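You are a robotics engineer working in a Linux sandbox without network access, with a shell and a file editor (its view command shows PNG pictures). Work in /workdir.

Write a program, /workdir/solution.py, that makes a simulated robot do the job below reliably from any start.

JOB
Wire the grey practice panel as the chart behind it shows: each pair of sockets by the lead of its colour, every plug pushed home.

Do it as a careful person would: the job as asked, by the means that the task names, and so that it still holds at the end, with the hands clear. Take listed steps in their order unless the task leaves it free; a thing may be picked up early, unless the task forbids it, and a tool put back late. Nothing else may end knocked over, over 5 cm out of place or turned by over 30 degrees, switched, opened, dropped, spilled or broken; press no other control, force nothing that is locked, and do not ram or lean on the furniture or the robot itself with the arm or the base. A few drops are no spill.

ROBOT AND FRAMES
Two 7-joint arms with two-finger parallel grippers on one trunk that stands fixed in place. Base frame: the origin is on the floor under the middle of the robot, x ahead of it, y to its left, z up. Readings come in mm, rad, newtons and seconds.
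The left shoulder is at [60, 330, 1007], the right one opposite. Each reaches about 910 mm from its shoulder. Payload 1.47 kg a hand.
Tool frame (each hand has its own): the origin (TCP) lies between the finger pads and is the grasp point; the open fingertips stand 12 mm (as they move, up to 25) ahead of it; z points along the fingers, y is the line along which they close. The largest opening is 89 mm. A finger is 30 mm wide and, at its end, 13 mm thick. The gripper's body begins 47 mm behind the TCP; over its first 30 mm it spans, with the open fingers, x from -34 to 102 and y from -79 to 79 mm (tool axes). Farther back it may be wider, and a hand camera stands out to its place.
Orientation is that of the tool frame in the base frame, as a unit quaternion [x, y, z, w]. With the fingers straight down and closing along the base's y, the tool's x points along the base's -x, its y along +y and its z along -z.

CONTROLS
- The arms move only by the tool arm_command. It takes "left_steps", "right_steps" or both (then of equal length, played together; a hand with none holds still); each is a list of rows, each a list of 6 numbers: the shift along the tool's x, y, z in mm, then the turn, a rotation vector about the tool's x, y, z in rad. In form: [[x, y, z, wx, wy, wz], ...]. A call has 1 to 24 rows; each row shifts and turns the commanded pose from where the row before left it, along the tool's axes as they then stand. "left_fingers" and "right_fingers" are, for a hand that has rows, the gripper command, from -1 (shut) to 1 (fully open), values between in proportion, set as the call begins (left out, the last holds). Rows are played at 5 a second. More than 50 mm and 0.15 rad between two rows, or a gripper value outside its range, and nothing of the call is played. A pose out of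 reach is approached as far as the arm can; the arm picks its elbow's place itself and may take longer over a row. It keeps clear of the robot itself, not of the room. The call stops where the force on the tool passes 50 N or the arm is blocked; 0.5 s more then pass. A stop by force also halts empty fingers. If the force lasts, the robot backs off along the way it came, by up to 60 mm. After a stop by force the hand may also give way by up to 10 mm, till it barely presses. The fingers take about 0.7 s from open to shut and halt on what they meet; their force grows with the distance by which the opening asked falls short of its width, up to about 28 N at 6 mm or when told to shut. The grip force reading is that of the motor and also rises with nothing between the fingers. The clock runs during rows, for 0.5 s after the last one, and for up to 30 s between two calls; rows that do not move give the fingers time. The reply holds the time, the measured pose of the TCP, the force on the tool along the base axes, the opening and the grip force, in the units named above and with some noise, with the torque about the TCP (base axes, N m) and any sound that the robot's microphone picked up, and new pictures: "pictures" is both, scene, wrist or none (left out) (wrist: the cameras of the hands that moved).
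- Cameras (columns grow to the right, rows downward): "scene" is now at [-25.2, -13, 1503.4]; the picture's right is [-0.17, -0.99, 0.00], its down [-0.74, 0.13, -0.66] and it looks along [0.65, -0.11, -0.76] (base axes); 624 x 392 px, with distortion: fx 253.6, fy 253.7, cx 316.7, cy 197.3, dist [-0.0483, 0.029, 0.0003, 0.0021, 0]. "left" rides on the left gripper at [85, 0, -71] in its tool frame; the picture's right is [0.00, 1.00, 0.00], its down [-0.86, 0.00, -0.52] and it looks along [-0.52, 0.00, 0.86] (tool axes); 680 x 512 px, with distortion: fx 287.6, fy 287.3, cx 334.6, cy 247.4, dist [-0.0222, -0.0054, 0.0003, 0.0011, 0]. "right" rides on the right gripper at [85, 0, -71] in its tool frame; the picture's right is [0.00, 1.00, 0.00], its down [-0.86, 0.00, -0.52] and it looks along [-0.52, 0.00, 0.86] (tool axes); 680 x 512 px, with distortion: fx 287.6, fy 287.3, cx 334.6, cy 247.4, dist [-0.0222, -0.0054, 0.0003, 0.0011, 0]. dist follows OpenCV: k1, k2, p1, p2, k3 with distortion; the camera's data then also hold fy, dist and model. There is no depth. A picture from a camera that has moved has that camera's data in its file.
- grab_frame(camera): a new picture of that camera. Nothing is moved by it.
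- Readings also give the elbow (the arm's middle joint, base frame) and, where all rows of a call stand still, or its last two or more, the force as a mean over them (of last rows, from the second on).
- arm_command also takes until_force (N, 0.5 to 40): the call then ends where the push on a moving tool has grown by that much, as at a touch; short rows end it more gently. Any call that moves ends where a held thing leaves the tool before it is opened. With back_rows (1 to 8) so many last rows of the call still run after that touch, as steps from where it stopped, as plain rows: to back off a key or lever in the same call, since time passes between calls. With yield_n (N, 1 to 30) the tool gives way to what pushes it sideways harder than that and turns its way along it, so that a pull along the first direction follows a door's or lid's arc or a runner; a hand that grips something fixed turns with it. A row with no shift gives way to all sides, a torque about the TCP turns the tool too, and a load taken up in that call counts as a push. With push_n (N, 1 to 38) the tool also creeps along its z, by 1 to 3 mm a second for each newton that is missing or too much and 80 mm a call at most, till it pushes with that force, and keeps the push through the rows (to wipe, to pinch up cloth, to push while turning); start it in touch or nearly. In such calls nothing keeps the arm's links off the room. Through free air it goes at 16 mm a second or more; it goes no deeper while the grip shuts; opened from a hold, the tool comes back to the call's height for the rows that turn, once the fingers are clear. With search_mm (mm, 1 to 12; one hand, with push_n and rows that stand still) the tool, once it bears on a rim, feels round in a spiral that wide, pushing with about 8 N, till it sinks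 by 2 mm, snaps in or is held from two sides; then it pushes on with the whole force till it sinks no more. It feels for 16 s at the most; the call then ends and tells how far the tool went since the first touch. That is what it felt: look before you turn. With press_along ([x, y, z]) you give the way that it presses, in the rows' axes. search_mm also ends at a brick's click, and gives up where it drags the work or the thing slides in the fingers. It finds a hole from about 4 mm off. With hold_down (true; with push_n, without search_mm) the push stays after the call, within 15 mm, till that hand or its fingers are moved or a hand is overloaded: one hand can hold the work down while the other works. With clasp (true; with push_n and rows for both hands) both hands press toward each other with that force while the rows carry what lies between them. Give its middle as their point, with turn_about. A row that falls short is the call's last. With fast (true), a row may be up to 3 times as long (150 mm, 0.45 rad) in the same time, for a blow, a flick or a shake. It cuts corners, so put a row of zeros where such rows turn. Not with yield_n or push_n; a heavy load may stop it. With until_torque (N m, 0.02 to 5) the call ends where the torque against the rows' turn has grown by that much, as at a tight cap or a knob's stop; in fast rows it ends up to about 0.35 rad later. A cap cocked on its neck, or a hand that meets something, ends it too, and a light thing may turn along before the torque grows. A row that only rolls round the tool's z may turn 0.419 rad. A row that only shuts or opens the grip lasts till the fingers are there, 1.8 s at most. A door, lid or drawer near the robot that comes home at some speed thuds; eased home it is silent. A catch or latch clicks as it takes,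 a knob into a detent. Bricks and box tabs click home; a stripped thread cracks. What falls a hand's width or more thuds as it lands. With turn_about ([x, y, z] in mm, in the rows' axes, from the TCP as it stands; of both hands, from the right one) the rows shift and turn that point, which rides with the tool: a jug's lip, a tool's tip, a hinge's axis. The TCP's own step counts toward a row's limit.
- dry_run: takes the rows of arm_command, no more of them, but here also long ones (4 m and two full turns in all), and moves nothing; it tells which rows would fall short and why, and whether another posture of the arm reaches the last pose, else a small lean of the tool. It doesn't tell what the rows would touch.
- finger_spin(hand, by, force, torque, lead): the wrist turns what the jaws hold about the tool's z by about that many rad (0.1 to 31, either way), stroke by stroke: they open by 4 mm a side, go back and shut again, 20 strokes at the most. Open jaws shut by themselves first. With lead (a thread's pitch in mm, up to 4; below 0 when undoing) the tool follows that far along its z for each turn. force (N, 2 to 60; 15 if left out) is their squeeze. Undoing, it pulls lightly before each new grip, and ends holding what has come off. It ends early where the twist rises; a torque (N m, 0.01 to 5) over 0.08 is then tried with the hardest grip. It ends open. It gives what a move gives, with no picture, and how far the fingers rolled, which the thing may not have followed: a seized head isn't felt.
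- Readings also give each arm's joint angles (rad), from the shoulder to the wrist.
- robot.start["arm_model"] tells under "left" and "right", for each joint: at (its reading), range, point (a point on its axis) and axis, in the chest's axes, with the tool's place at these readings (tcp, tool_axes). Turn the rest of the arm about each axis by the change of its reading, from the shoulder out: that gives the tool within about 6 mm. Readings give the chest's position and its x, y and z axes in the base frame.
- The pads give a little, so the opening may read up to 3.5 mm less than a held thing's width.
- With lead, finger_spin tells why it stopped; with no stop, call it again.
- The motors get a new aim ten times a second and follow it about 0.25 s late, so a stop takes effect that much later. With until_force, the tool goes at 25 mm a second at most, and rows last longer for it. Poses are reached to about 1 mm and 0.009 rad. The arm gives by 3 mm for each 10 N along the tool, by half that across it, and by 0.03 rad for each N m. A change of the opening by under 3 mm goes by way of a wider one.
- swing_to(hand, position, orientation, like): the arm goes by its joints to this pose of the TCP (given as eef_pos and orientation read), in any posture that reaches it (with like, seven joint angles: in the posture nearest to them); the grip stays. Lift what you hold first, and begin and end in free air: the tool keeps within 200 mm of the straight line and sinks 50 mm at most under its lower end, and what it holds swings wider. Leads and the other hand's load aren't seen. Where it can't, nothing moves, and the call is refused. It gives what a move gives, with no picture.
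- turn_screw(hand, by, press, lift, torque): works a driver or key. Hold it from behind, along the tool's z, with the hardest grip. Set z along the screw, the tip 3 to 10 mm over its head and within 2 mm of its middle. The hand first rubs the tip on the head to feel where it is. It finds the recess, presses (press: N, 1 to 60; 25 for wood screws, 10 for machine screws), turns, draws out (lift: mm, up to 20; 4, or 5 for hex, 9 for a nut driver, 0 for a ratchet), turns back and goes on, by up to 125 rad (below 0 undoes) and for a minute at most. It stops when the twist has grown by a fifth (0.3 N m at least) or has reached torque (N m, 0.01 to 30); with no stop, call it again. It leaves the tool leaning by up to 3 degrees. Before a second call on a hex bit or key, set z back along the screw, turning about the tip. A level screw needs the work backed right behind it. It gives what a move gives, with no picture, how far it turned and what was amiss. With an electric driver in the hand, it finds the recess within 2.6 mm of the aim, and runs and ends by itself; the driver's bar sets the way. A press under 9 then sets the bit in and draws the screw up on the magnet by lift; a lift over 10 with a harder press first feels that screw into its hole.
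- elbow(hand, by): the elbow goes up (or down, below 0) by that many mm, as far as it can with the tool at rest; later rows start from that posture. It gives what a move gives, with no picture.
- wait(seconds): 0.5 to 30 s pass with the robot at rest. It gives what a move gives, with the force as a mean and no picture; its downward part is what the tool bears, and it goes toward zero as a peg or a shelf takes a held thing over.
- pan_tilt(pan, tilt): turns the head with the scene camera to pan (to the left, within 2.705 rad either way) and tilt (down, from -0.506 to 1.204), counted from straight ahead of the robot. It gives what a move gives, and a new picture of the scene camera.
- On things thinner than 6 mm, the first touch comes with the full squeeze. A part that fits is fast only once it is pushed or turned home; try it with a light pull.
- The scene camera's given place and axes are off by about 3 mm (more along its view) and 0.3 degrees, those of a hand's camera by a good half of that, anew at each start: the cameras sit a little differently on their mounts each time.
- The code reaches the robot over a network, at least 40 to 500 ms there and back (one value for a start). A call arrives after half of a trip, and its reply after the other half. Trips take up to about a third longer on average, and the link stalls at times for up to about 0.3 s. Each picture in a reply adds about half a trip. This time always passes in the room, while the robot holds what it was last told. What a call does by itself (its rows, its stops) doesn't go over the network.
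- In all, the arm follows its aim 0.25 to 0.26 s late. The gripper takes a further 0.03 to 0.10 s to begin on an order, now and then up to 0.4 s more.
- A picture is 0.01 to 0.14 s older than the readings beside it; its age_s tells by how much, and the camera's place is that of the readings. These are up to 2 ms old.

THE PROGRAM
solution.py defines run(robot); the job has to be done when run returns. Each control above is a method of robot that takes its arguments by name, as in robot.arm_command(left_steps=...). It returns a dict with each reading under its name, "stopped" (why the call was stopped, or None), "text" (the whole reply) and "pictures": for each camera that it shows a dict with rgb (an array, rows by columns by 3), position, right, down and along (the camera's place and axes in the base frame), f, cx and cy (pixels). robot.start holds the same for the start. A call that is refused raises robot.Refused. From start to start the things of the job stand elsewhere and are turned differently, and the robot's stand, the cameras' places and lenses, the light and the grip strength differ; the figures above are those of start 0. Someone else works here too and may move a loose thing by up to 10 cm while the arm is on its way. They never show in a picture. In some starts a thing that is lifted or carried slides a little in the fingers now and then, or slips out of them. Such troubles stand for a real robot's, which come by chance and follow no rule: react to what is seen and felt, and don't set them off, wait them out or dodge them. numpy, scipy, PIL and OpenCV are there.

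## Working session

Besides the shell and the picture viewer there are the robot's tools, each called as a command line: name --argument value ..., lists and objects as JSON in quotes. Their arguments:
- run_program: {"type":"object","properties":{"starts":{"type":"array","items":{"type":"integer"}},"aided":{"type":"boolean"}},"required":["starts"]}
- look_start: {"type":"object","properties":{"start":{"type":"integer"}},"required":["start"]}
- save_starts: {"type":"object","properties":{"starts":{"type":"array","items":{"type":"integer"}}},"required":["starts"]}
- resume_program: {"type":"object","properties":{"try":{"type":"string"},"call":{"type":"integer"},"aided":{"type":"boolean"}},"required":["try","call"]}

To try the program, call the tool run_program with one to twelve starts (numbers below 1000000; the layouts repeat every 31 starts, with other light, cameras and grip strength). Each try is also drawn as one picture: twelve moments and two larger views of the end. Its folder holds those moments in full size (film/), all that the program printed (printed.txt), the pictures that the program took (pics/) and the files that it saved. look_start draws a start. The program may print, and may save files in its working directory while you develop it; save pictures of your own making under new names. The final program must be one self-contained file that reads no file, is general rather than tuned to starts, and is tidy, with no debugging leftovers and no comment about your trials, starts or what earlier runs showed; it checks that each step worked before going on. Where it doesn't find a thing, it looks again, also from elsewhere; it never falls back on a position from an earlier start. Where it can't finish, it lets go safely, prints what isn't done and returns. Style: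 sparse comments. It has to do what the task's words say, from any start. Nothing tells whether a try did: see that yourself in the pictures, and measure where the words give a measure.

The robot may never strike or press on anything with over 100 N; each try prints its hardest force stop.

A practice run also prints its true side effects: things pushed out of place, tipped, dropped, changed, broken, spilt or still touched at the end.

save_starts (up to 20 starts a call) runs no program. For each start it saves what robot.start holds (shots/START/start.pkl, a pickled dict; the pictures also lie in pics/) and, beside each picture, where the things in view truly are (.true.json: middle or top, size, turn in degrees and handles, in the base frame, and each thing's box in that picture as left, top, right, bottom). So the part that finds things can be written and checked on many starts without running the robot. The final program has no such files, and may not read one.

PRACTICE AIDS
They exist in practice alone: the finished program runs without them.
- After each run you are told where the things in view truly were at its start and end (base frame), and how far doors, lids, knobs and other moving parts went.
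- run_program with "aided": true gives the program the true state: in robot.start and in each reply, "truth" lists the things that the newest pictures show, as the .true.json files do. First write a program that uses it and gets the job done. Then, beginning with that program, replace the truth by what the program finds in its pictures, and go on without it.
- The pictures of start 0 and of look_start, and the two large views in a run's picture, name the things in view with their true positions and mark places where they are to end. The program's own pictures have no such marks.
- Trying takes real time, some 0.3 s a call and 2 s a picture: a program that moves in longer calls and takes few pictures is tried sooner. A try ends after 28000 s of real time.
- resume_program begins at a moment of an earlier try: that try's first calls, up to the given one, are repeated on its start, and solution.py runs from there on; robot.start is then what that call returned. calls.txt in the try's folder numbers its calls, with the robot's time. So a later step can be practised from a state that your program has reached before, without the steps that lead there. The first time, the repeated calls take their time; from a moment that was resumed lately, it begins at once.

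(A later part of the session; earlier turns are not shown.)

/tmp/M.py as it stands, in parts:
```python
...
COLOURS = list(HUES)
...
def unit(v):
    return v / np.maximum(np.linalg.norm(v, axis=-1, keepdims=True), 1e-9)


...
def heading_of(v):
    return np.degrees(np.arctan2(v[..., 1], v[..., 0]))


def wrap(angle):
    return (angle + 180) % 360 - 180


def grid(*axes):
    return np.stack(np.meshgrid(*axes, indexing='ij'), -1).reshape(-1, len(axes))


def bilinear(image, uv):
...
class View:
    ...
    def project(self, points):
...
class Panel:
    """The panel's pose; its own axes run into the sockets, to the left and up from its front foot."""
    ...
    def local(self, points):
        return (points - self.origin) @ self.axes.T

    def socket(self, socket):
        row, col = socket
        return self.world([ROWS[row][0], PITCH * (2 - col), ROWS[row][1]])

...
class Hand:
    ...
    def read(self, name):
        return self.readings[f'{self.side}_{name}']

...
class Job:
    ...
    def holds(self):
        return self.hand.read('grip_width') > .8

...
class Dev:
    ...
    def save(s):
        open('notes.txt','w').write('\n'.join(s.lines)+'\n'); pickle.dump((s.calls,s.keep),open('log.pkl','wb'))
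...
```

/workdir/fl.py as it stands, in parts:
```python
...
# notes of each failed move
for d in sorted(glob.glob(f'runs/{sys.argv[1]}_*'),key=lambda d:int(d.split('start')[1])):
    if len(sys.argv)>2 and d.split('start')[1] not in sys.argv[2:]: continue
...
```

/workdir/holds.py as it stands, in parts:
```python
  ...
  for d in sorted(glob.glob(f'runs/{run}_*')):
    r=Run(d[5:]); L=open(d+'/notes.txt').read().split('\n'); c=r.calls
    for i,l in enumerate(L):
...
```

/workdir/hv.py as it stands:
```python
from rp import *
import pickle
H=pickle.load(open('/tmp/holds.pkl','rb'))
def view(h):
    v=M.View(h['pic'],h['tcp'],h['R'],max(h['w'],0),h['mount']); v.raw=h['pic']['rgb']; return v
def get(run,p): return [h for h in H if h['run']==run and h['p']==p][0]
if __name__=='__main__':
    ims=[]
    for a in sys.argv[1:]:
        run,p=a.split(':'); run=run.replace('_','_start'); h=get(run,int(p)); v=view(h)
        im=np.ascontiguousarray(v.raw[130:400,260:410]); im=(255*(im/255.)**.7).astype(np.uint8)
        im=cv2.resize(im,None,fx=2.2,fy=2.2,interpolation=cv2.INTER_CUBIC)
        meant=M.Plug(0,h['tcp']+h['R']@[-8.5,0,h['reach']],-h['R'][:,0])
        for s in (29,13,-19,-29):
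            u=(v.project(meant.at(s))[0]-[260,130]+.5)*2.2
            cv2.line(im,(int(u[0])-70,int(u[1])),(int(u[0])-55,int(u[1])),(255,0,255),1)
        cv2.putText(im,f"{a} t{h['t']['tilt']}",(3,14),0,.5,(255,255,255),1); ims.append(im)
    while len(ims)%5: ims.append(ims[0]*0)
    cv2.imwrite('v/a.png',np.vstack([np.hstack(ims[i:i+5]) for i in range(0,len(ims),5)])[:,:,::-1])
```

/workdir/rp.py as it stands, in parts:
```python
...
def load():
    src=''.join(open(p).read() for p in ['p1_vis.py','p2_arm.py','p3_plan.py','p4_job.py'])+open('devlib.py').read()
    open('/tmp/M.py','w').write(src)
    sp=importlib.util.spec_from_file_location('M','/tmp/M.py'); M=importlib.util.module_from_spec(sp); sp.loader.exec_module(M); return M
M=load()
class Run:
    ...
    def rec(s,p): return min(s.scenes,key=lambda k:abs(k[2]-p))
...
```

View /workdir/v/a.png

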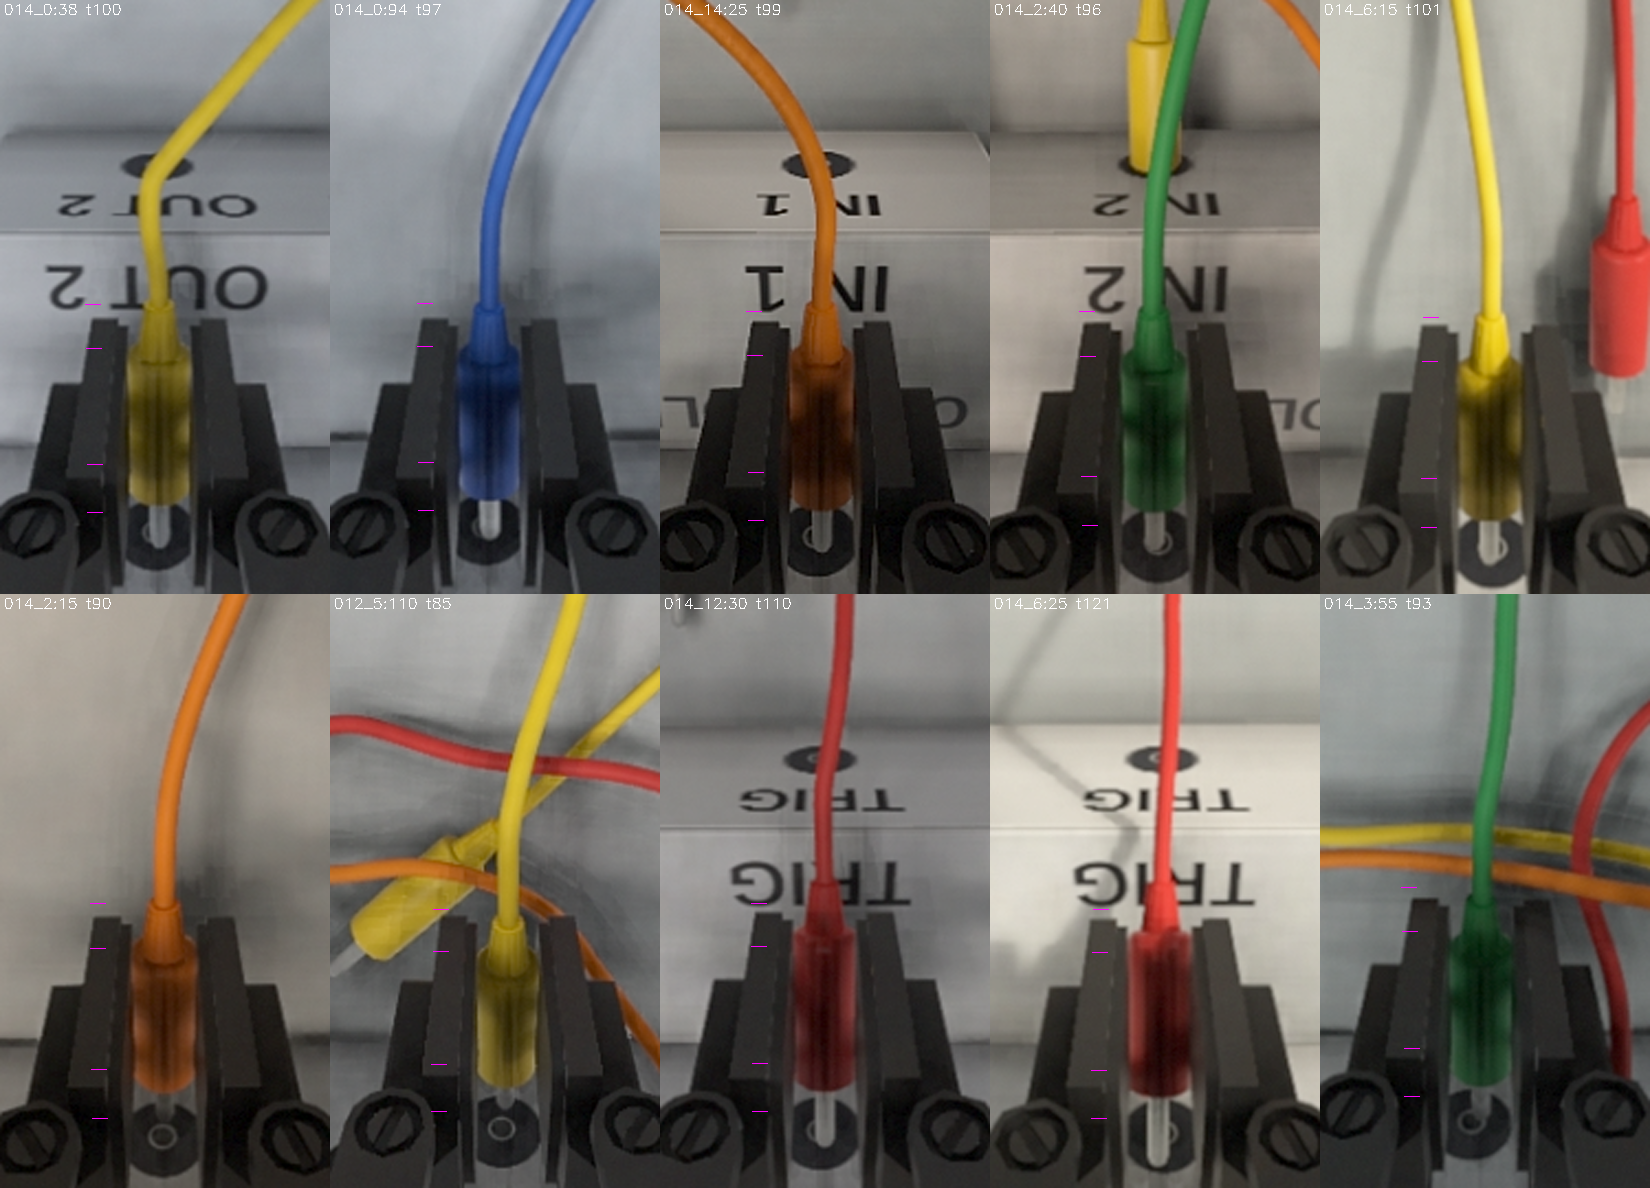

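```bash
cd /workdir && cat > hv2.py <<'EOF'
from hv import *
np.set_printoptions(precision=2,suppress=True,linewidth=200)
def measure(v,k,centre,R):
    ahead,left,up=-R[:,0],R[:,1],-R[:,2]
    along=np.arange(-42,32,.25)
    def strip(across,rise):
        pts=centre+along[:,None,None]*ahead+np.array(across)[:,None]*left+rise*up
        uv=v.project(pts)[0]
        return np.stack([M.bilinear(v.rgb[...,c],uv) for c in range(3)],-1).mean(1)
    mid=strip([-2,-1,0,1,2],5)
    col=mid[np.abs(along+5)<10].mean(0); tint=M.unit(col-col.mean())
    def edge(rgb,sign,lo,hi):
        c=rgb@tint; sat=c/(rgb.mean(1)+6)
        ref=np.median(sat[np.abs(along+4)<5])
        inside=np.clip(sat/ref,0,1)-.5
        ok=(along>lo)&(along<hi)
        cum=np.cumsum((inside*ok)[::sign])[::sign]
        i=cum.argmax()
        w=np.abs(along-along[i])<2.6
        g=np.maximum(-sign*np.gradient(c),0)*w
        return along[i],(g**2@along)/(g**2).sum(),ref
    f=edge(mid,1,-4,32)
    l=edge(strip([4.6,5.2],-3),-1,-42,-4); r=edge(strip([-4.6,-5.2],-3),-1,-42,-4)
    return [*f,*l,*r]
rows=[]
for h in H:
    v=view(h); R=h['R']; c=h['tcp']+R@[-8.5,0,h['reach']]
    q=(R.T@(np.array(h['t']['centre'])-c))*[-1,1,-1]
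    rows.append([*q,h['t']['tilt']-90,h['reach'],*measure(v,h['k'],c,R)])
A=np.array(rows); np.save('/tmp/hv2.npy',A)
norm=(np.abs(A[:,3])<=1)&(np.abs(A[:,:3]).max(1)<3)
print(norm.sum(),A[norm].mean(0),A[norm].std(0),sep='\n')
for h,a in zip(H,A):
    if abs(a[3])>3 or abs(a[:3]).max()>3: print(h['run'][1:],h['p'],h['k'],a)
EOF
python3 hv2.py
```

```text
212
[  0.33  -0.01   0.08   0.22  19.76  13.82  14.24   0.76 -19.58    nan   0.75 -18.19 -18.56   0.69]
[1.08 0.3  0.43 0.46 0.83 1.26 1.22 0.16 3.49  nan 0.17 2.8  2.77 0.2 ]
12_start10 132 2 [  1.88  -0.56   0.74  -6.    21.3   16.25  16.33   0.81 -14.   -14.82   0.87 -14.5  -15.26   0.82]
12_start2 43 3 [  0.63  -0.24   0.13   4.    18.81  17.    17.52   0.58 -15.25 -15.64   0.48 -17.   -17.58   0.52]
12_start5 110 2 [  0.57   0.27   1.78  -5.    20.    14.    14.29   0.8  -31.5  -31.33   0.81 -16.75 -16.84   0.57]
12_start9 98 2 [ -2.26  -0.14   1.6   -5.    21.19  12.5   12.83   0.77 -19.   -18.96   0.88 -17.5  -17.56   0.53]
14_start0 20 2 [-11.49  -0.26   4.68   9.    22.5    9.     9.62   0.75 -28.   -27.85   0.84 -27.75 -27.13   0.74]
14_start0 29 2 [  1.21   0.44  -3.17  17.    20.33  12.    12.52   0.87 -22.5  -22.35   0.76 -21.5  -21.82   0.74]
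14_start0 38 2 [ -0.6   -0.1    2.65  10.    19.    19.75  20.16   0.81 -17.25 -17.35   0.89 -16.5  -16.85   0.84]
14_start0 48 0 [ -0.34  -0.28   2.57  10.    21.79  19.75  20.29   0.91 -16.5  -17.01   1.12 -15.75 -16.51   1.07]
14_start0 94 4 [  0.59   0.29   2.18   7.    20.    18.5   19.19   0.77 -16.75 -17.14   0.84 -16.   -16.52   0.8 ]
14_start12 30 0 [  1.88   0.4   -0.71  20.    20.95  15.25  16.28   1.01 -21.25 -21.47   0.97 -20.   -20.79   0.96]
14_start12 45 2 [  0.27   0.54   1.89   4.    19.5   15.25  15.64   0.73 -19.75 -19.7    0.78 -18.5  -18.91   0.58]
14_start14 20 1 [ -1.7   -0.39   4.51   9.    23.11  19.25  19.57   0.87 -19.   -19.07   0.94 -17.25 -17.95   0.85]
14_start14 25 1 [  0.23  -0.08   2.72   9.    19.5   19.    19.25   0.77 -19.25 -19.08   1.03 -17.5  -17.92   0.84]
14_start18 29 2 [ -1.02  -0.26   0.69   5.    19.    14.25  14.62   0.79 -20.5  -20.74   0.77 -19.5  -20.1    0.78]
14_start2 40 3 [  1.03  -0.27   1.21   6.    18.99  17.25  17.74   0.47 -18.   -18.21   0.61 -16.75 -17.42   0.49]
14_start25 30 2 [ -9.78  -0.29  -4.29  26.    21.61   1.75   2.55   0.8  -32.25 -31.57   0.73 -31.25 -31.45   0.91]
14_start3 30 0 [-10.51   0.39  -6.26  25.    21.03  -3.5   -2.88   0.67 -42.      nan   1.19 -16.25 -15.77   0.33]
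14_start3 55 3 [  3.61   0.42   1.06   3.    20.29  18.25  18.81   0.61 -19.25 -19.12   0.67 -14.   -14.21   0.3 ]
14_start6 15 2 [  1.38  -0.09   2.48  11.    18.8   19.5   20.16   0.74 -16.25 -16.67   0.68 -16.75 -16.24   0.94]
14_start6 25 0 [  1.11  -0.28  -1.28  31.    19.46  14.5   15.78   1.01 -20.75 -21.48   0.87 -21.   -21.56   0.97]
14_start9 30 0 [  1.53   0.17   0.35   4.    19.39  17.5   18.03   1.03 -18.25 -18.24   1.19 -14.75 -15.07   0.6 ]/workdir/hv2.py:21: RuntimeWarning: invalid value encountered in scalar divide
  return along[i],(g**2@along)/(g**2).sum(),ref
```

```bash
cd /workdir && cat > hv3.py <<'EOF'
from hv import *
np.set_printoptions(precision=2,suppress=True,linewidth=200)
def patch(v,k,centre,R):
    along,across=np.arange(-42,32,.25),np.arange(-9,9.1,.25)
    pts=centre+M.grid(along,across,[0]).reshape(len(along),len(across),3)*[-1,1,1]@R.T
    uv=v.project(pts)[0]
    rgb=np.stack([M.bilinear(v.rgb[...,c],uv) for c in range(3)],-1)
    col=rgb[(np.abs(along+5)<15)][:,np.abs(across)<4].mean((0,1)); tint=M.unit(col-col.mean())
    return rgb,rgb@tint,(rgb@tint)/(rgb.mean(-1)+6)
ims=[]
sel=[get('014_start'+a.split(':')[0],int(a.split(':')[1])) for a in '0:38 0:94 14:25 2:40 6:15 2:15 12:30 6:25 3:55 3:30'.split()]+[get('012_start5',110)]+H[::25]
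for h in sel:
    v=view(h); R=h['R']; c=h['tcp']+R@[-8.5,0,h['reach']]
    rgb,ch,sat=patch(v,h['k'],c,R)
    ims.append(np.vstack([np.clip(rgb*1.5,0,255),np.clip(ch/np.percentile(ch,95)*230,0,255)[...,None]*[1,1,1],np.clip(sat/np.percentile(sat,90)*230,0,255)[...,None]*[1,1,1]]).astype(np.uint8))
cv2.imwrite('v/a.png',np.hstack(ims)[:,:,::-1])
EOF
python3 hv3.py
```

```text
(no output)
```

View /workdir/v/a.png

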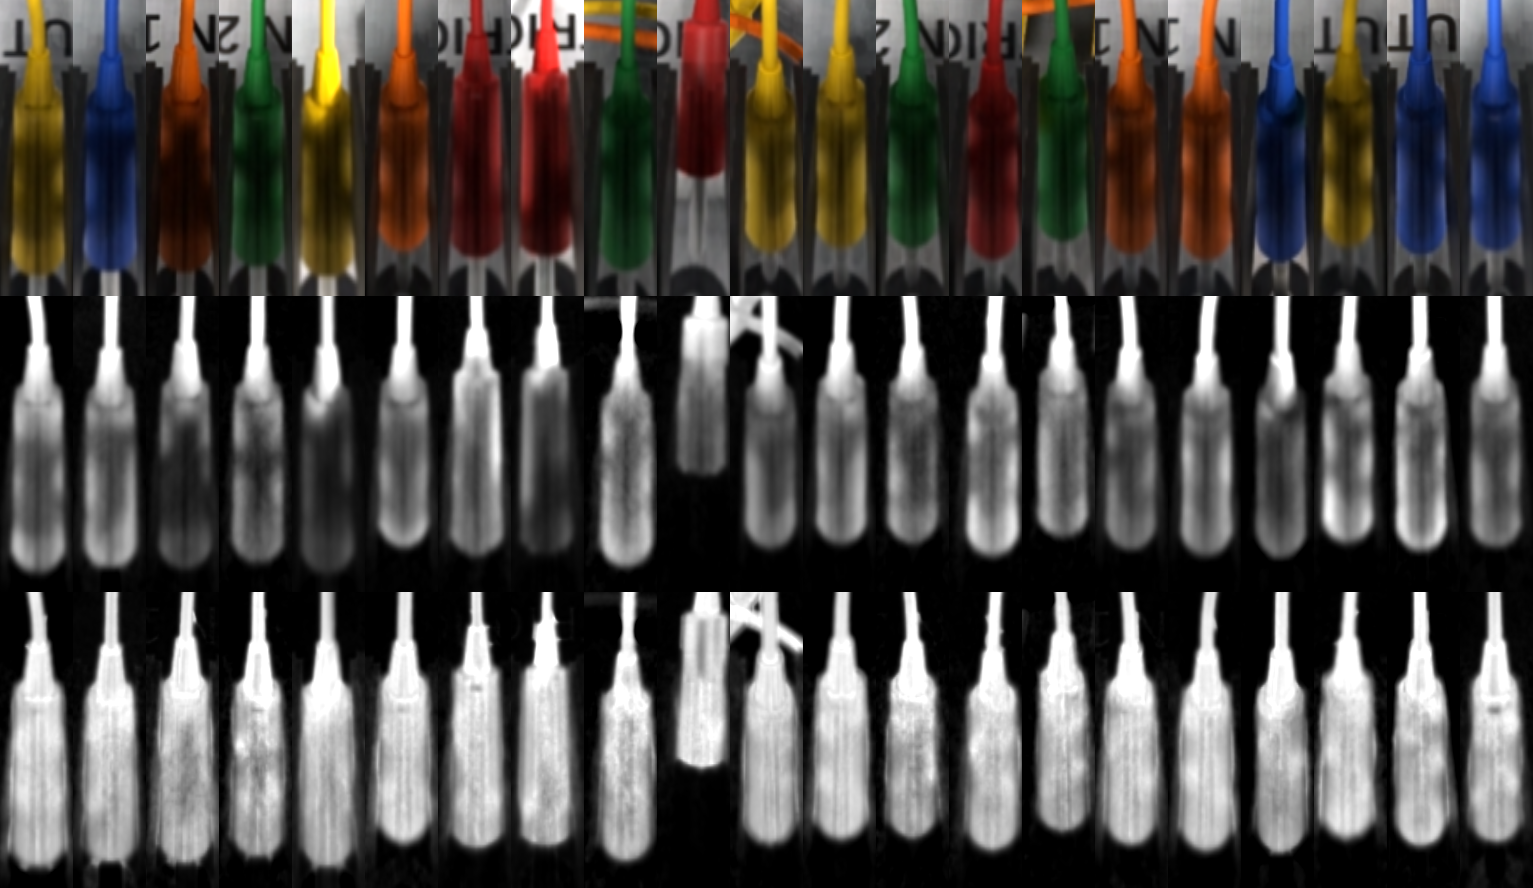

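```bash
cd /workdir && cat > hv4.py <<'EOF'
from hv import *
np.set_printoptions(precision=2,suppress=True,linewidth=200)
def measure(v,centre,R):
    along,across=np.arange(-46,36,.25),np.arange(-10,10.1,.25)
    uv=v.project(centre+M.grid(-along,across,[0]).reshape(len(along),len(across),3)@R.T)[0]
    rgb=np.stack([M.bilinear(v.rgb[...,c],uv) for c in range(3)],-1)
    core=np.ix_(np.abs(along+8)<8,np.abs(across)<4)
    col=rgb[core].mean((0,1)); tint=M.unit(col-col.mean())
    sat=(rgb@tint)/(rgb.mean(-1)+6); ref=np.median(sat[core])
    m=np.clip(sat/ref*4-1.5,0,1)
    W=m.sum(1)*.25
    mid=np.searchsorted(along,-8)
    def first(cond,way):
        seg=cond[mid::way]; return along[mid::way][seg.argmax() if seg.any() else -1]
    wid=np.median(W[core[0][:,0]])
    f=first(W<6,1); r=first(W<wid-3,-1); t=first(W<4.9,-1)
    fr=(along>f-12)&(along<f-4)
    return f,r,t,wid,(m[fr]@across).sum()/m[fr].sum(),ref,np.median(W[fr]),np.median(W[(along>r+3)&(along<r+9)])
rows=[]
for h in H:
    v=view(h); R=h['R']; c=h['tcp']+R@[-8.5,0,h['reach']]
    q=(R.T@(np.array(h['t']['centre'])-c))*[-1,1,-1]
    rows.append([*q,h['t']['tilt']-90,h['reach'],*measure(v,c,R)])
A=np.array(rows); np.save('/tmp/hv4.npy',A)
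norm=(np.abs(A[:,3])<=1)&(np.abs(A[:,:3]).max(1)<3)
print(norm.sum(),A[norm].mean(0),A[norm].std(0),sep='\n')
B=A[norm]
for n,x in (('f-r',B[:,5]-B[:,6]),('f-t',B[:,5]-B[:,7]),('f-x',B[:,5]-B[:,0]),('r-x',B[:,6]-B[:,0]),('t-x',B[:,7]-B[:,0])): print(n,np.percentile(x,[0,2,16,50,84,98,100]))
for h,a in zip(H,A):
    if abs(a[3])>1 or abs(a[:3]).max()>3: print(h['run'][1:],h['p'],h['k'],a,a[5]-a[6],a[5]-a[7])
EOF
python3 hv4.py
```

```text
212
[  0.33  -0.01   0.08   0.22  19.76  19.59 -20.63 -30.78  12.66   0.35   0.86  12.92  12.36]
[1.08 0.3  0.43 0.46 0.83 1.3  1.09 3.64 0.57 0.65 0.17 1.04 0.45]
f-r [38.75 39.25 39.75 40.25 40.75 41.25 42.5 ]
f-t [47.   48.   48.75 49.25 50.25 65.44 68.  ]
f-x [16.7  17.33 18.18 19.32 20.24 21.13 21.61]
r-x [-23.32 -22.77 -21.8  -20.93 -20.14 -19.37 -18.86]
t-x [-48.91 -46.33 -31.49 -30.12 -29.18 -28.18 -27.11]
12_start10 54 1 [  0.72   0.34  -0.55   2.    18.7   19.5  -20.75 -30.5   13.45   0.4    1.03  13.45  12.57] 40.25 50.0
12_start10 93 2 [ -0.1    0.35   0.5   -3.    18.8   19.25 -20.   -34.    13.55   0.09   0.85  14.57  13.36] 39.25 53.25
12_start10 132 2 [  1.88  -0.56   0.74  -6.    21.3   21.75 -16.75 -25.5   12.85  -0.07   0.85  14.26  12.74] 38.5 47.25
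12_start2 30 2 [  0.46  -0.1    0.68   3.    19.8   22.75 -19.   -29.25  13.48  -0.46   0.83  15.15  12.84] 41.75 52.0
12_start2 43 3 [  0.63  -0.24   0.13   4.    18.81  23.   -19.   -27.75  12.15  -0.89   0.66  12.75  11.92] 42.0 50.75
12_start2 56 4 [ -2.27  -0.25  -0.27  -2.    21.39  16.5  -23.   -31.75  13.02  -0.32   0.7   13.14  12.28] 39.5 48.25
12_start3 50 1 [  0.78   0.11   0.04  -2.    19.6   19.25 -20.   -28.75  12.73   1.04   1.02  13.14  12.55] 39.25 48.0
12_start3 63 3 [  2.6    0.27   0.1    3.    19.4   22.   -19.   -28.25  12.69   1.34   0.57  12.58  12.04] 41.0 50.25
12_start5 52 4 [ -0.14  -0.5   -0.5    3.    21.75  17.25 -23.   -32.25  12.63   1.59   0.74  13.    12.11] 40.25 49.5
12_start5 110 2 [  0.57   0.27   1.78  -5.    20.    20.   -19.   -46.    13.1    1.     0.87  13.53  12.98] 39.0 66.0
12_start6 34 1 [ -0.13  -0.45   0.78  -2.    19.53  18.5  -20.   -28.25  12.72   1.09   1.    12.01  12.43] 38.5 46.75
12_start6 70 3 [  1.53  -0.43   0.26   3.    20.04  21.25 -19.   -28.    11.87   0.9    0.62   9.88  12.08] 40.25 49.25
12_start8 67 3 [  1.46   0.4    0.08   2.    19.5   21.   -20.75 -29.75  12.02   0.13   0.65  11.39  11.85] 41.75 50.75
12_start9 25 1 [ -1.1    0.06   0.5   -2.    20.2   19.75 -19.5  -28.5   12.92   1.08   1.11  12.85  12.84] 39.25 48.25
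12_start9 98 2 [ -2.26  -0.14   1.6   -5.    21.19  18.   -20.25 -29.25  12.98   0.82   0.91  12.89  13.37] 38.25 47.25
14_start0 20 2 [-11.49  -0.26   4.68   9.    22.5   14.25 -29.5  -39.5   13.2    0.24   0.86  14.41  13.05] 43.75 53.75
14_start0 29 2 [  1.21   0.44  -3.17  17.    20.33  17.75 -24.25 -33.5   12.54   0.55   0.89  13.47  11.85] 42.0 51.25
14_start0 38 2 [ -0.6   -0.1    2.65  10.    19.    26.   -19.25 -29.75  12.86   0.37   0.88  14.17  12.5 ] 45.25 55.75
14_start0 48 0 [ -0.34  -0.28   2.57  10.    21.79  25.75 -18.75 -29.    12.67  -0.02   1.07  12.58  12.16] 44.5 54.75
14_start0 94 4 [  0.59   0.29   2.18   7.    20.    25.   -19.   -29.    12.62   0.34   0.86  11.76  12.33] 44.0 54.0
14_start12 30 0 [  1.88   0.4   -0.71  20.    20.95  21.25 -23.25 -33.75  12.27   0.77   1.08  12.39  11.42] 44.5 55.0
14_start12 45 2 [  0.27   0.54   1.89   4.    19.5   21.25 -21.25 -30.75  12.67   0.49   0.84  13.16  12.23] 42.5 52.0
14_start14 15 1 [  0.4   -0.46  -0.01   2.    19.69  20.25 -20.75 -30.    13.05   1.01   1.06  13.33  12.47] 41.0 50.25
14_start14 20 1 [ -1.7   -0.39   4.51   9.    23.11  25.5  -20.5  -30.75  12.78   0.81   1.05  13.91  12.59] 46.0 56.25
14_start14 25 1 [  0.23  -0.08   2.72   9.    19.5   25.5  -20.   -30.75  13.84   0.9    0.99  14.89  12.59] 45.5 56.25
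14_start18 29 2 [ -1.02  -0.26   0.69   5.    19.    20.5  -22.   -32.    13.57   0.47   0.83  14.71  12.78] 42.5 52.5
14_start2 40 3 [  1.03  -0.27   1.21   6.    18.99  23.5  -20.   -29.5   12.48   0.53   0.6   12.06  11.9 ] 43.5 53.0
14_start25 30 2 [ -9.78  -0.29  -4.29  26.    21.61   7.   -33.5  -43.5   12.99   0.15   0.88  13.07  11.48] 40.5 50.5
14_start29 76 1 [  2.25   0.    -0.2   -2.    22.28  20.75 -18.25 -27.25  13.13   1.     1.02  12.36  13.12] 39.0 48.0
14_start3 20 2 [  0.86  -0.06   0.94   3.    20.26  21.   -19.5  -29.5   13.76   1.98   0.85  13.35  13.13] 40.5 50.5
14_start3 30 0 [-10.51   0.39  -6.26  25.    21.03   1.5  -36.75 -45.25  12.14   1.98   1.11  12.29  11.36] 38.25 46.75
14_start3 55 3 [  3.61   0.42   1.06   3.    20.29  24.25 -17.5  -27.    12.61   1.46   0.64  12.02  12.39] 41.75 51.25
14_start4 20 2 [ -0.58   0.44   0.55   3.    20.56  20.25 -21.25 -31.    13.05  -0.31   0.83  14.32  12.88] 41.5 51.25
14_start6 15 2 [  1.38  -0.09   2.48  11.    18.8   26.25 -19.   -29.5   13.02  -0.2    0.88  12.1   12.99] 45.25 55.75
14_start6 25 0 [  1.11  -0.28  -1.28  31.    19.46  20.75 -23.25 -34.75  12.27  -0.55   1.09  12.62  11.56] 44.0 55.5
14_start6 49 2 [  0.31  -0.04   1.29   3.    21.09  21.25 -19.75 -36.    13.34  -0.15   0.94  12.04  13.33] 41.0 57.25
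14_start9 30 0 [  1.53   0.17   0.35   4.    19.39  23.75 -18.25 -27.5   12.28   1.47   1.14  11.46  12.27] 42.0 51.25
```

```bash
cd /workdir && python3 - <<'EOF'
import numpy as np,pickle
np.set_printoptions(precision=2,suppress=True,linewidth=200)
A=np.load('/tmp/hv4.npy'); H=pickle.load(open('/tmp/holds.pkl','rb'))
ok=(np.abs(A[:,3])<=12)&(A[:,0]>-5)
rise=A[:,2]+29*np.sin(np.radians(A[:,3])); L=A[:,5]-A[:,6]-40.2; r=A[:,6]+20.6
for name,X in (('L',np.c_[L*0+1,L]),('L r',np.c_[L*0+1,L,r]),('L r w reach',np.c_[L*0+1,L,r,A[:,8]-12.66,A[:,4]-19.8])):
    for nm,y in (('rise',rise),('x',A[:,0]),('tilt',A[:,3])):
        c=np.linalg.lstsq(X[ok],y[ok],rcond=None)[0]; e=y-X@c
        print(name,nm,c,'std',y[ok].std().round(2),'->',e[ok].std().round(2),'max',np.sort(np.abs(e[ok]))[-5:])
for i in np.argsort(L)[list(range(8))+list(range(-24,0))]: print(H[i]['run'],H[i]['p'],'L %.2f r %.2f rise %.1f tilt %d x %.1f'%(L[i],r[i],rise[i],A[i,3],A[i,0]),H[i]['short'])
EOF
```

```text
L rise [0.25 1.17] std 1.39 -> 0.69 max [1.86 1.86 2.01 2.33 2.56]
L x [0.32 0.12] std 1.11 -> 1.11 max [2.53 2.56 2.61 2.71 3.11]
L tilt [0.25 1.52] std 1.85 -> 0.99 max [2.99 3.07 3.21 3.42 3.66]
L r rise [0.25 1.17 0.02] std 1.39 -> 0.69 max [1.84 1.84 2.04 2.31 2.5 ]
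L r x [ 0.3  -0.01  0.65] std 1.11 -> 0.82 max [1.92 1.95 2.02 2.11 2.8 ]
L r tilt [ 0.25  1.54 -0.1 ] std 1.85 -> 0.98 max [3.01 3.13 3.24 3.24 3.31]
L r w reach rise [0.24 1.18 0.03 0.03 0.24] std 1.39 -> 0.66 max [1.65 1.69 1.79 2.02 2.39]
L r w reach x [ 0.3  -0.01  0.65 -0.09 -0.05] std 1.11 -> 0.82 max [1.92 1.93 1.95 2.07 2.71]
L r w reach tilt [ 0.25  1.55 -0.1  -0.01  0.12] std 1.85 -> 0.97 max [2.95 3.05 3.22 3.26 3.41]
012_start9 98 L -1.95 r 0.35 rise -0.9 tilt -5 x -2.3 13.13
014_start3 30 L -1.95 r -16.15 rise 6.0 tilt 25 x -10.5 None
012_start6 34 L -1.70 r 0.60 rise -0.2 tilt -2 x -0.1 3.31
012_start10 132 L -1.70 r 3.85 rise -2.3 tilt -6 x 1.9 16.54
014_start6 44 L -1.45 r 0.10 rise -1.2 tilt 0 x 0.4 14.7
012_start6 15 L -1.45 r -1.40 rise -0.2 tilt 0 x -1.1 -1.67
012_start6 20 L -1.20 r 0.35 rise 0.3 tilt 0 x 0.5 -0.32
012_start5 110 L -1.20 r 1.60 rise -0.7 tilt -5 x 0.6 15.37
014_start25 40 L 1.05 r 0.10 rise 0.6 tilt 0 x -0.1 0.12
014_start4 20 L 1.30 r -0.65 rise 2.1 tilt 3 x -0.6 -1.31
014_start18 24 L 1.30 r 0.35 rise 2.4 tilt 1 x 0.1 15.02
014_start18 67 L 1.30 r -0.15 rise 0.5 tilt 1 x 1.2 0.31
012_start2 30 L 1.55 r 1.60 rise 2.2 tilt 3 x 0.5 15.9
014_start3 55 L 1.55 r 3.10 rise 2.6 tilt 3 x 3.6 None
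012_start8 67 L 1.55 r -0.15 rise 1.1 tilt 2 x 1.5 1.36
014_start0 29 L 1.80 r -3.65 rise 5.3 tilt 17 x 1.2 8.16
012_start12 59 L 1.80 r 1.35 rise 1.0 tilt 0 x 1.3 17.09
012_start2 43 L 1.80 r 1.60 rise 2.2 tilt 4 x 0.6 6.76
014_start9 30 L 1.80 r 2.35 rise 2.4 tilt 4 x 1.5 3.23
014_start12 45 L 2.30 r -0.65 rise 3.9 tilt 4 x 0.3 14.17
014_start18 29 L 2.30 r -1.40 rise 3.2 tilt 5 x -1.0 14.2
012_start6 25 L 2.30 r -2.15 rise 0.4 tilt 1 x 0.6 0.42
014_start2 40 L 3.30 r 0.60 rise 4.2 tilt 6 x 1.0 16.29
014_start0 20 L 3.55 r -8.90 rise 9.2 tilt 9 x -11.5 4.39
014_start0 94 L 3.80 r 1.60 rise 5.7 tilt 7 x 0.6 17.27
014_start6 25 L 3.80 r -2.65 rise 13.7 tilt 31 x 1.1 10.8
014_start0 48 L 4.30 r 1.85 rise 7.6 tilt 10 x -0.3 16.03
014_start12 30 L 4.30 r -2.65 rise 9.2 tilt 20 x 1.9 -6.69
014_start0 38 L 5.05 r 1.35 rise 7.7 tilt 10 x -0.6 15.23
014_start6 15 L 5.05 r 1.60 rise 8.0 tilt 11 x 1.4 16.7
014_start14 25 L 5.30 r 0.60 rise 7.3 tilt 9 x 0.2 14.96
014_start14 20 L 5.80 r 0.10 rise 9.0 tilt 9 x -1.7 13.01
```

```bash
cd /workdir && cat > land.py <<'EOF'
from rp import *
import re,sys
np.set_printoptions(precision=0,suppress=True,linewidth=200)
rows=[]
for d in sorted(glob.glob(f'runs/{sys.argv[1]}_*'),key=lambda d:int(d.split('start')[1])):
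    r=Run(d[5:]); L=open(d+'/notes.txt').read().split('\n'); c=r.calls
    for i,l in enumerate(L):
        if 'MOVE' in l and 'direct' in l and not l.endswith('[]'):
            w=l.split('MOVE')[1].split(); col=w[0]; sock=(int(w[1][1]),int(w[2][0])); p=int(l.split(']')[0].split('p')[1])
            route=eval(l[l.rindex('[('):]); j=[q for q in range(i+1,len(L)) if 'SURVEY' in L[q]]
            if not j: continue
            j=j[0]
            if any('FAILED' in m for m in L[i:j]): continue
            n=int(L[j][1:].split()[0]); rec=[s for s in r.scenes if s[2]>p][0][3]; P=M.Panel(*rec['panel']); ys=P.local(P.socket(sock))[1]
            T={}
            for cc in c[n-6:n]:
                for t in cc[2].get('truth') or []:
                    if t['name']==col+' plug' and P.local(np.array(t['centre']))[0]<-40: T=t
            if not T: print(d[9:],p,col,'not seen'); continue
            q=P.local(np.array(T['centre'])); pl=[x for x in rec['plugs'] if M.COLOURS[x[0]]==col and np.linalg.norm(x[1]-T['centre'])<15]
            hd=M.wrap(M.heading_of(pl[0][2])-P.heading) if pl else np.nan
            s=np.sign(route[1][1]-ys)
            rows.append([route[1][0],s*(route[1][1]-ys),q[0],s*(q[1]-ys),q[2],s*hd,T['tilt']-90,q[0]-route[1][0],s*(q[1]-route[1][1])])
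            print(d[9:],p,col[0],w[3][0],'s%d'%s,np.array(rows[-1]))
A=np.array(rows); print(np.nanmean(A,0),np.nanstd(A,0))
EOF
python3 land.py 014
```

```text
start0 13 y r s-1 [-144.  214. -212.  182.    8.   77.   -7.  -68.  -32.]
start0 41 r r s-1 [-145.  214. -209.  185.    8.   75.   -8.  -64.  -29.]
start0 60 o r s1 [-144.  215. -206.  178.    7.   90.    0.  -62.  -37.]
start0 70 g r s1 [-145.  215. -210.  179.    7.   96.   -1.  -65.  -36.]
start0 92 b r s1 [-144.  214. -193.  185.    7.   79.    0.  -49.  -29.]
start2 13 o l s1 [-145.  215. -214.  180.    7.   90.    0.  -69.  -35.]
start2 23 y l s-1 [-144.  215. -199.  198.    7.   99.    0.  -55.  -17.]
start2 33 g l s1 [-145.  215. -217.  184.    9.   85.    7.  -72.  -31.]
start2 43 b r s1 [-145.  214. -195.  193.    7.  100.    0.  -50.  -21.]
start2 53 r l s-1 [-145.  214. -197.  189.    7.   97.    0.  -52.  -25.]
start3 13 y r s-1 [-155.  215. -213.  195.   10.  109.   -1.  -58.  -20.]
start3 23 r r s-1 [-144.  180. -216.  158.   11.   62.  -19.  -72.  -22.]
start3 38 o r s1 [-144.  214. -200.  180.    7.   90.    0.  -56.  -34.]
start3 63 g l s1 [-145.  215. -229.  164.    7.  157.    0.  -84.  -51.]
start3 73 b r s1 [-145.  215. -201.  182.    7.   86.    0.  -56.  -33.]
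start4 13 y r s-1 [-144.  214. -220.  185.   10.   98.    4.  -76.  -29.]
start4 27 r l s-1 [-145.  214. -215.  191.   10.  106.   -1.  -70.  -23.]
start4 37 o r s1 [-145.  215. -198.  182.    7.   87.    0.  -53.  -33.]
start4 47 g l s1 [-145.  215. -203.  181.    7.   88.    0.  -58.  -34.]
start4 57 b l s1 [-144.  215. -198.  186.    7.  101.    0.  -54.  -29.]
start6 18 r l s-1 [-144.  215. -220.  190.   13.   74.  -23.  -76.  -25.]
start6 37 o l s1 [-155.  215. -210.  179.    7.   88.    0.  -55.  -36.]
start6 47 y l s-1 [-145.  215. -196.  203.    7.   98.    0.  -51.  -12.]
start6 57 g l s1 [-145.  215. -220.  186.   10.   64.  -17.  -75.  -29.]
start6 78 b l s1 [-145.  215. -202.  183.    7.   85.    0.  -57.  -32.]
start9 13 y r s-1 [-145.  214. -216.  197.   14.  101.    4.  -71.  -17.]
start9 23 r r s-1 [-145.  215. -207.  179.    7.   88.    0.  -62.  -36.]
start9 33 o r s1 [-144.  215. -198.  187.    7.   98.    0.  -54.  -28.]
start9 43 g r s1 [-145.  215. -203.  178.    7.   89.    0.  -58.  -37.]
start9 61 b r s1 [-144.  215. -203.  183.    7.   89.    0.  -59.  -32.]
start12 13 b r s1 [-145.  214. -210.  185.    7.   94.   -1.  -65.  -29.]
start12 23 r r s-1 [-145.  215. -218.  191.   10.   59.  -17.  -73.  -24.]
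start12 38 y r s-1 [-144.  215. -197.  179.    7.   90.    1.  -53.  -36.]
start12 48 o r s1 [-144.  214. -184.  197.    7.  122.    0.  -40.  -17.]
start12 64 g r s1 [-145.  180. -197.  147.    7.  100.    1.  -52.  -33.]
start14 13 o l s1 [-144.  214. -212.  179.    9.   97.    8.  -68.  -35.]
start14 28 y r s-1 [-145.  215. -200.  190.    7.   99.    0.  -55.  -25.]
start14 38 r l s-1 [-144.  215. -200.  184.    7.   99.    0.  -56.  -31.]
start14 48 g r s-1 [-145.  180. -199.  165.    7.   99.    0.  -54.  -15.]
start14 58 b l s1 [-144.  214. -199.  183.    7.   85.    0.  -55.  -31.]
start15 21 y l s-1 [-144.  215. -211.  182.    7.   88.   -1.  -67.  -33.]
start15 31 r l s-1 [-145.  215. -212.  187.   10.  107.    2.  -67.  -28.]
start15 53 o l s1 [-145.  215. -203.  181.    7.   87.    0.  -58.  -34.]
start15 63 b l s1 [-145.  215. -198.  184.    7.  102.    0.  -53.  -31.]
start15 73 g r s-1 [-145.  215. -194.  189.    7.   98.    0.  -49.  -26.]
start18 13 r l s-1 [-145.  214. -216.  194.   15.   64.  -29.  -71.  -20.]
start18 27 y l s-1 [-145.  215. -226.  188.    8.   99.    3.  -81.  -27.]
start18 45 o l s1 [-144.  215. -208.  177.    7.   90.    0.  -64.  -38.]
start18 55 b l s1 [-144.  214. -195.  187.    7.  101.    0.  -51.  -27.]
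start18 65 g r s-1 [-145.  215. -196.  182.    7.   88.    0.  -51.  -33.]
start25 13 r l s-1 [-145.  215. -206.  180.    7.   90.    0.  -61.  -35.]
start25 23 y r s-1 [-145.  215. -222.  189.   10.   72.  -17.  -77.  -26.]
start25 38 o r s1 [-145.  215. -203.  188.    7.   99.    0.  -58.  -27.]
start25 48 g r s1 [-144.  214. -193.  176.    7.   96.    0.  -49.  -38.]
start25 58 b r s1 [-145.  214. -197.  184.    7.   99.    0.  -52.  -30.]
start29 33 r l s-1 [-145.  214. -213.  194.    8.   74.   -7.  -68.  -20.]
start29 47 y r s-1 [-145.  215. -211.  161.    7.  103.    0.  -66.  -54.]
start29 69 o r s1 [-144.  214. -211.  189.   10.  105.    5.  -67.  -25.]
start29 79 b r s1 [-145.  215. -204.  186.    7.   88.    0.  -59.  -29.]
start29 96 g l s1 [-145.  180. -204.  144.    7.   93.    0.  -59.  -36.]
[-145.  212. -206.  183.    8.   92.   -2.  -61.  -30.] [ 2.  9.  9. 11.  2. 15.  7.  9.  8.]
```

```bash
cd /workdir && cat lay.py | head -40; python3 lay.py
```

```text
import json,glob,numpy as np,cv2
from dv import PAL,sheet
COL=['red','orange','yellow','green','blue']
def layout(s):
    T=json.load(open(f'shots/{s}/pics/000_scene.true.json'))['things']; out={}
    for k,c in enumerate(COL):
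        P=[t for t in T if t['name']==c+' plug']; L=[t for t in T if t['name']==c+' lead']
        if len(P)<2 or not L: continue
        out[k]=(P,L[0])
    return out
ims=[]
for s in range(31):
    sc=.46; im=np.full((int(300*sc),int(740*sc),3),40,np.uint8); lay=layout(s)
    allp=np.array([p['centre'] for P,_ in lay.values() for p in P]); y0=(allp[:,1].max()+allp[:,1].min())/2; x0=np.median(allp[:,0])
    px=lambda q:(int((370-(q[1]-y0))*sc),int((100-(q[0]-x0))*sc))
    for k,(P,L) in lay.items():
        a,b=(np.array(p['centre'][:2]) for p in P); h=np.radians(P[0]['yaw']+90); d=np.array([np.cos(h),np.sin(h)])
        if d@((a+b)/2-np.array(L['centre'][:2]))<0: d=-d
        m=(a+b)/2-d*(29+115); r=(a-b)/2
        pts=[a]+[m+r*np.cos(t)-d*17.5*np.sin(t) for t in np.linspace(0,np.pi,9)]+[b]
        col=tuple(int(v) for v in PAL[k])
        cv2.polylines(im,[np.array([px(q) for q in pts])],False,col,1)
        for c in (a,b): cv2.line(im,px(c-17*d),px(c+11*d),col,5)
    cv2.putText(im,f'{s} top '+' '.join(COL[k][0]+str(int(L['top_z']-740)) for k,(P,L) in lay.items()),(2,10),0,.35,(255,255,255),1); im[-1]=120; im[:,-1]=120
    ims.append(im)
sheet(ims,4,1,flip=False)
```

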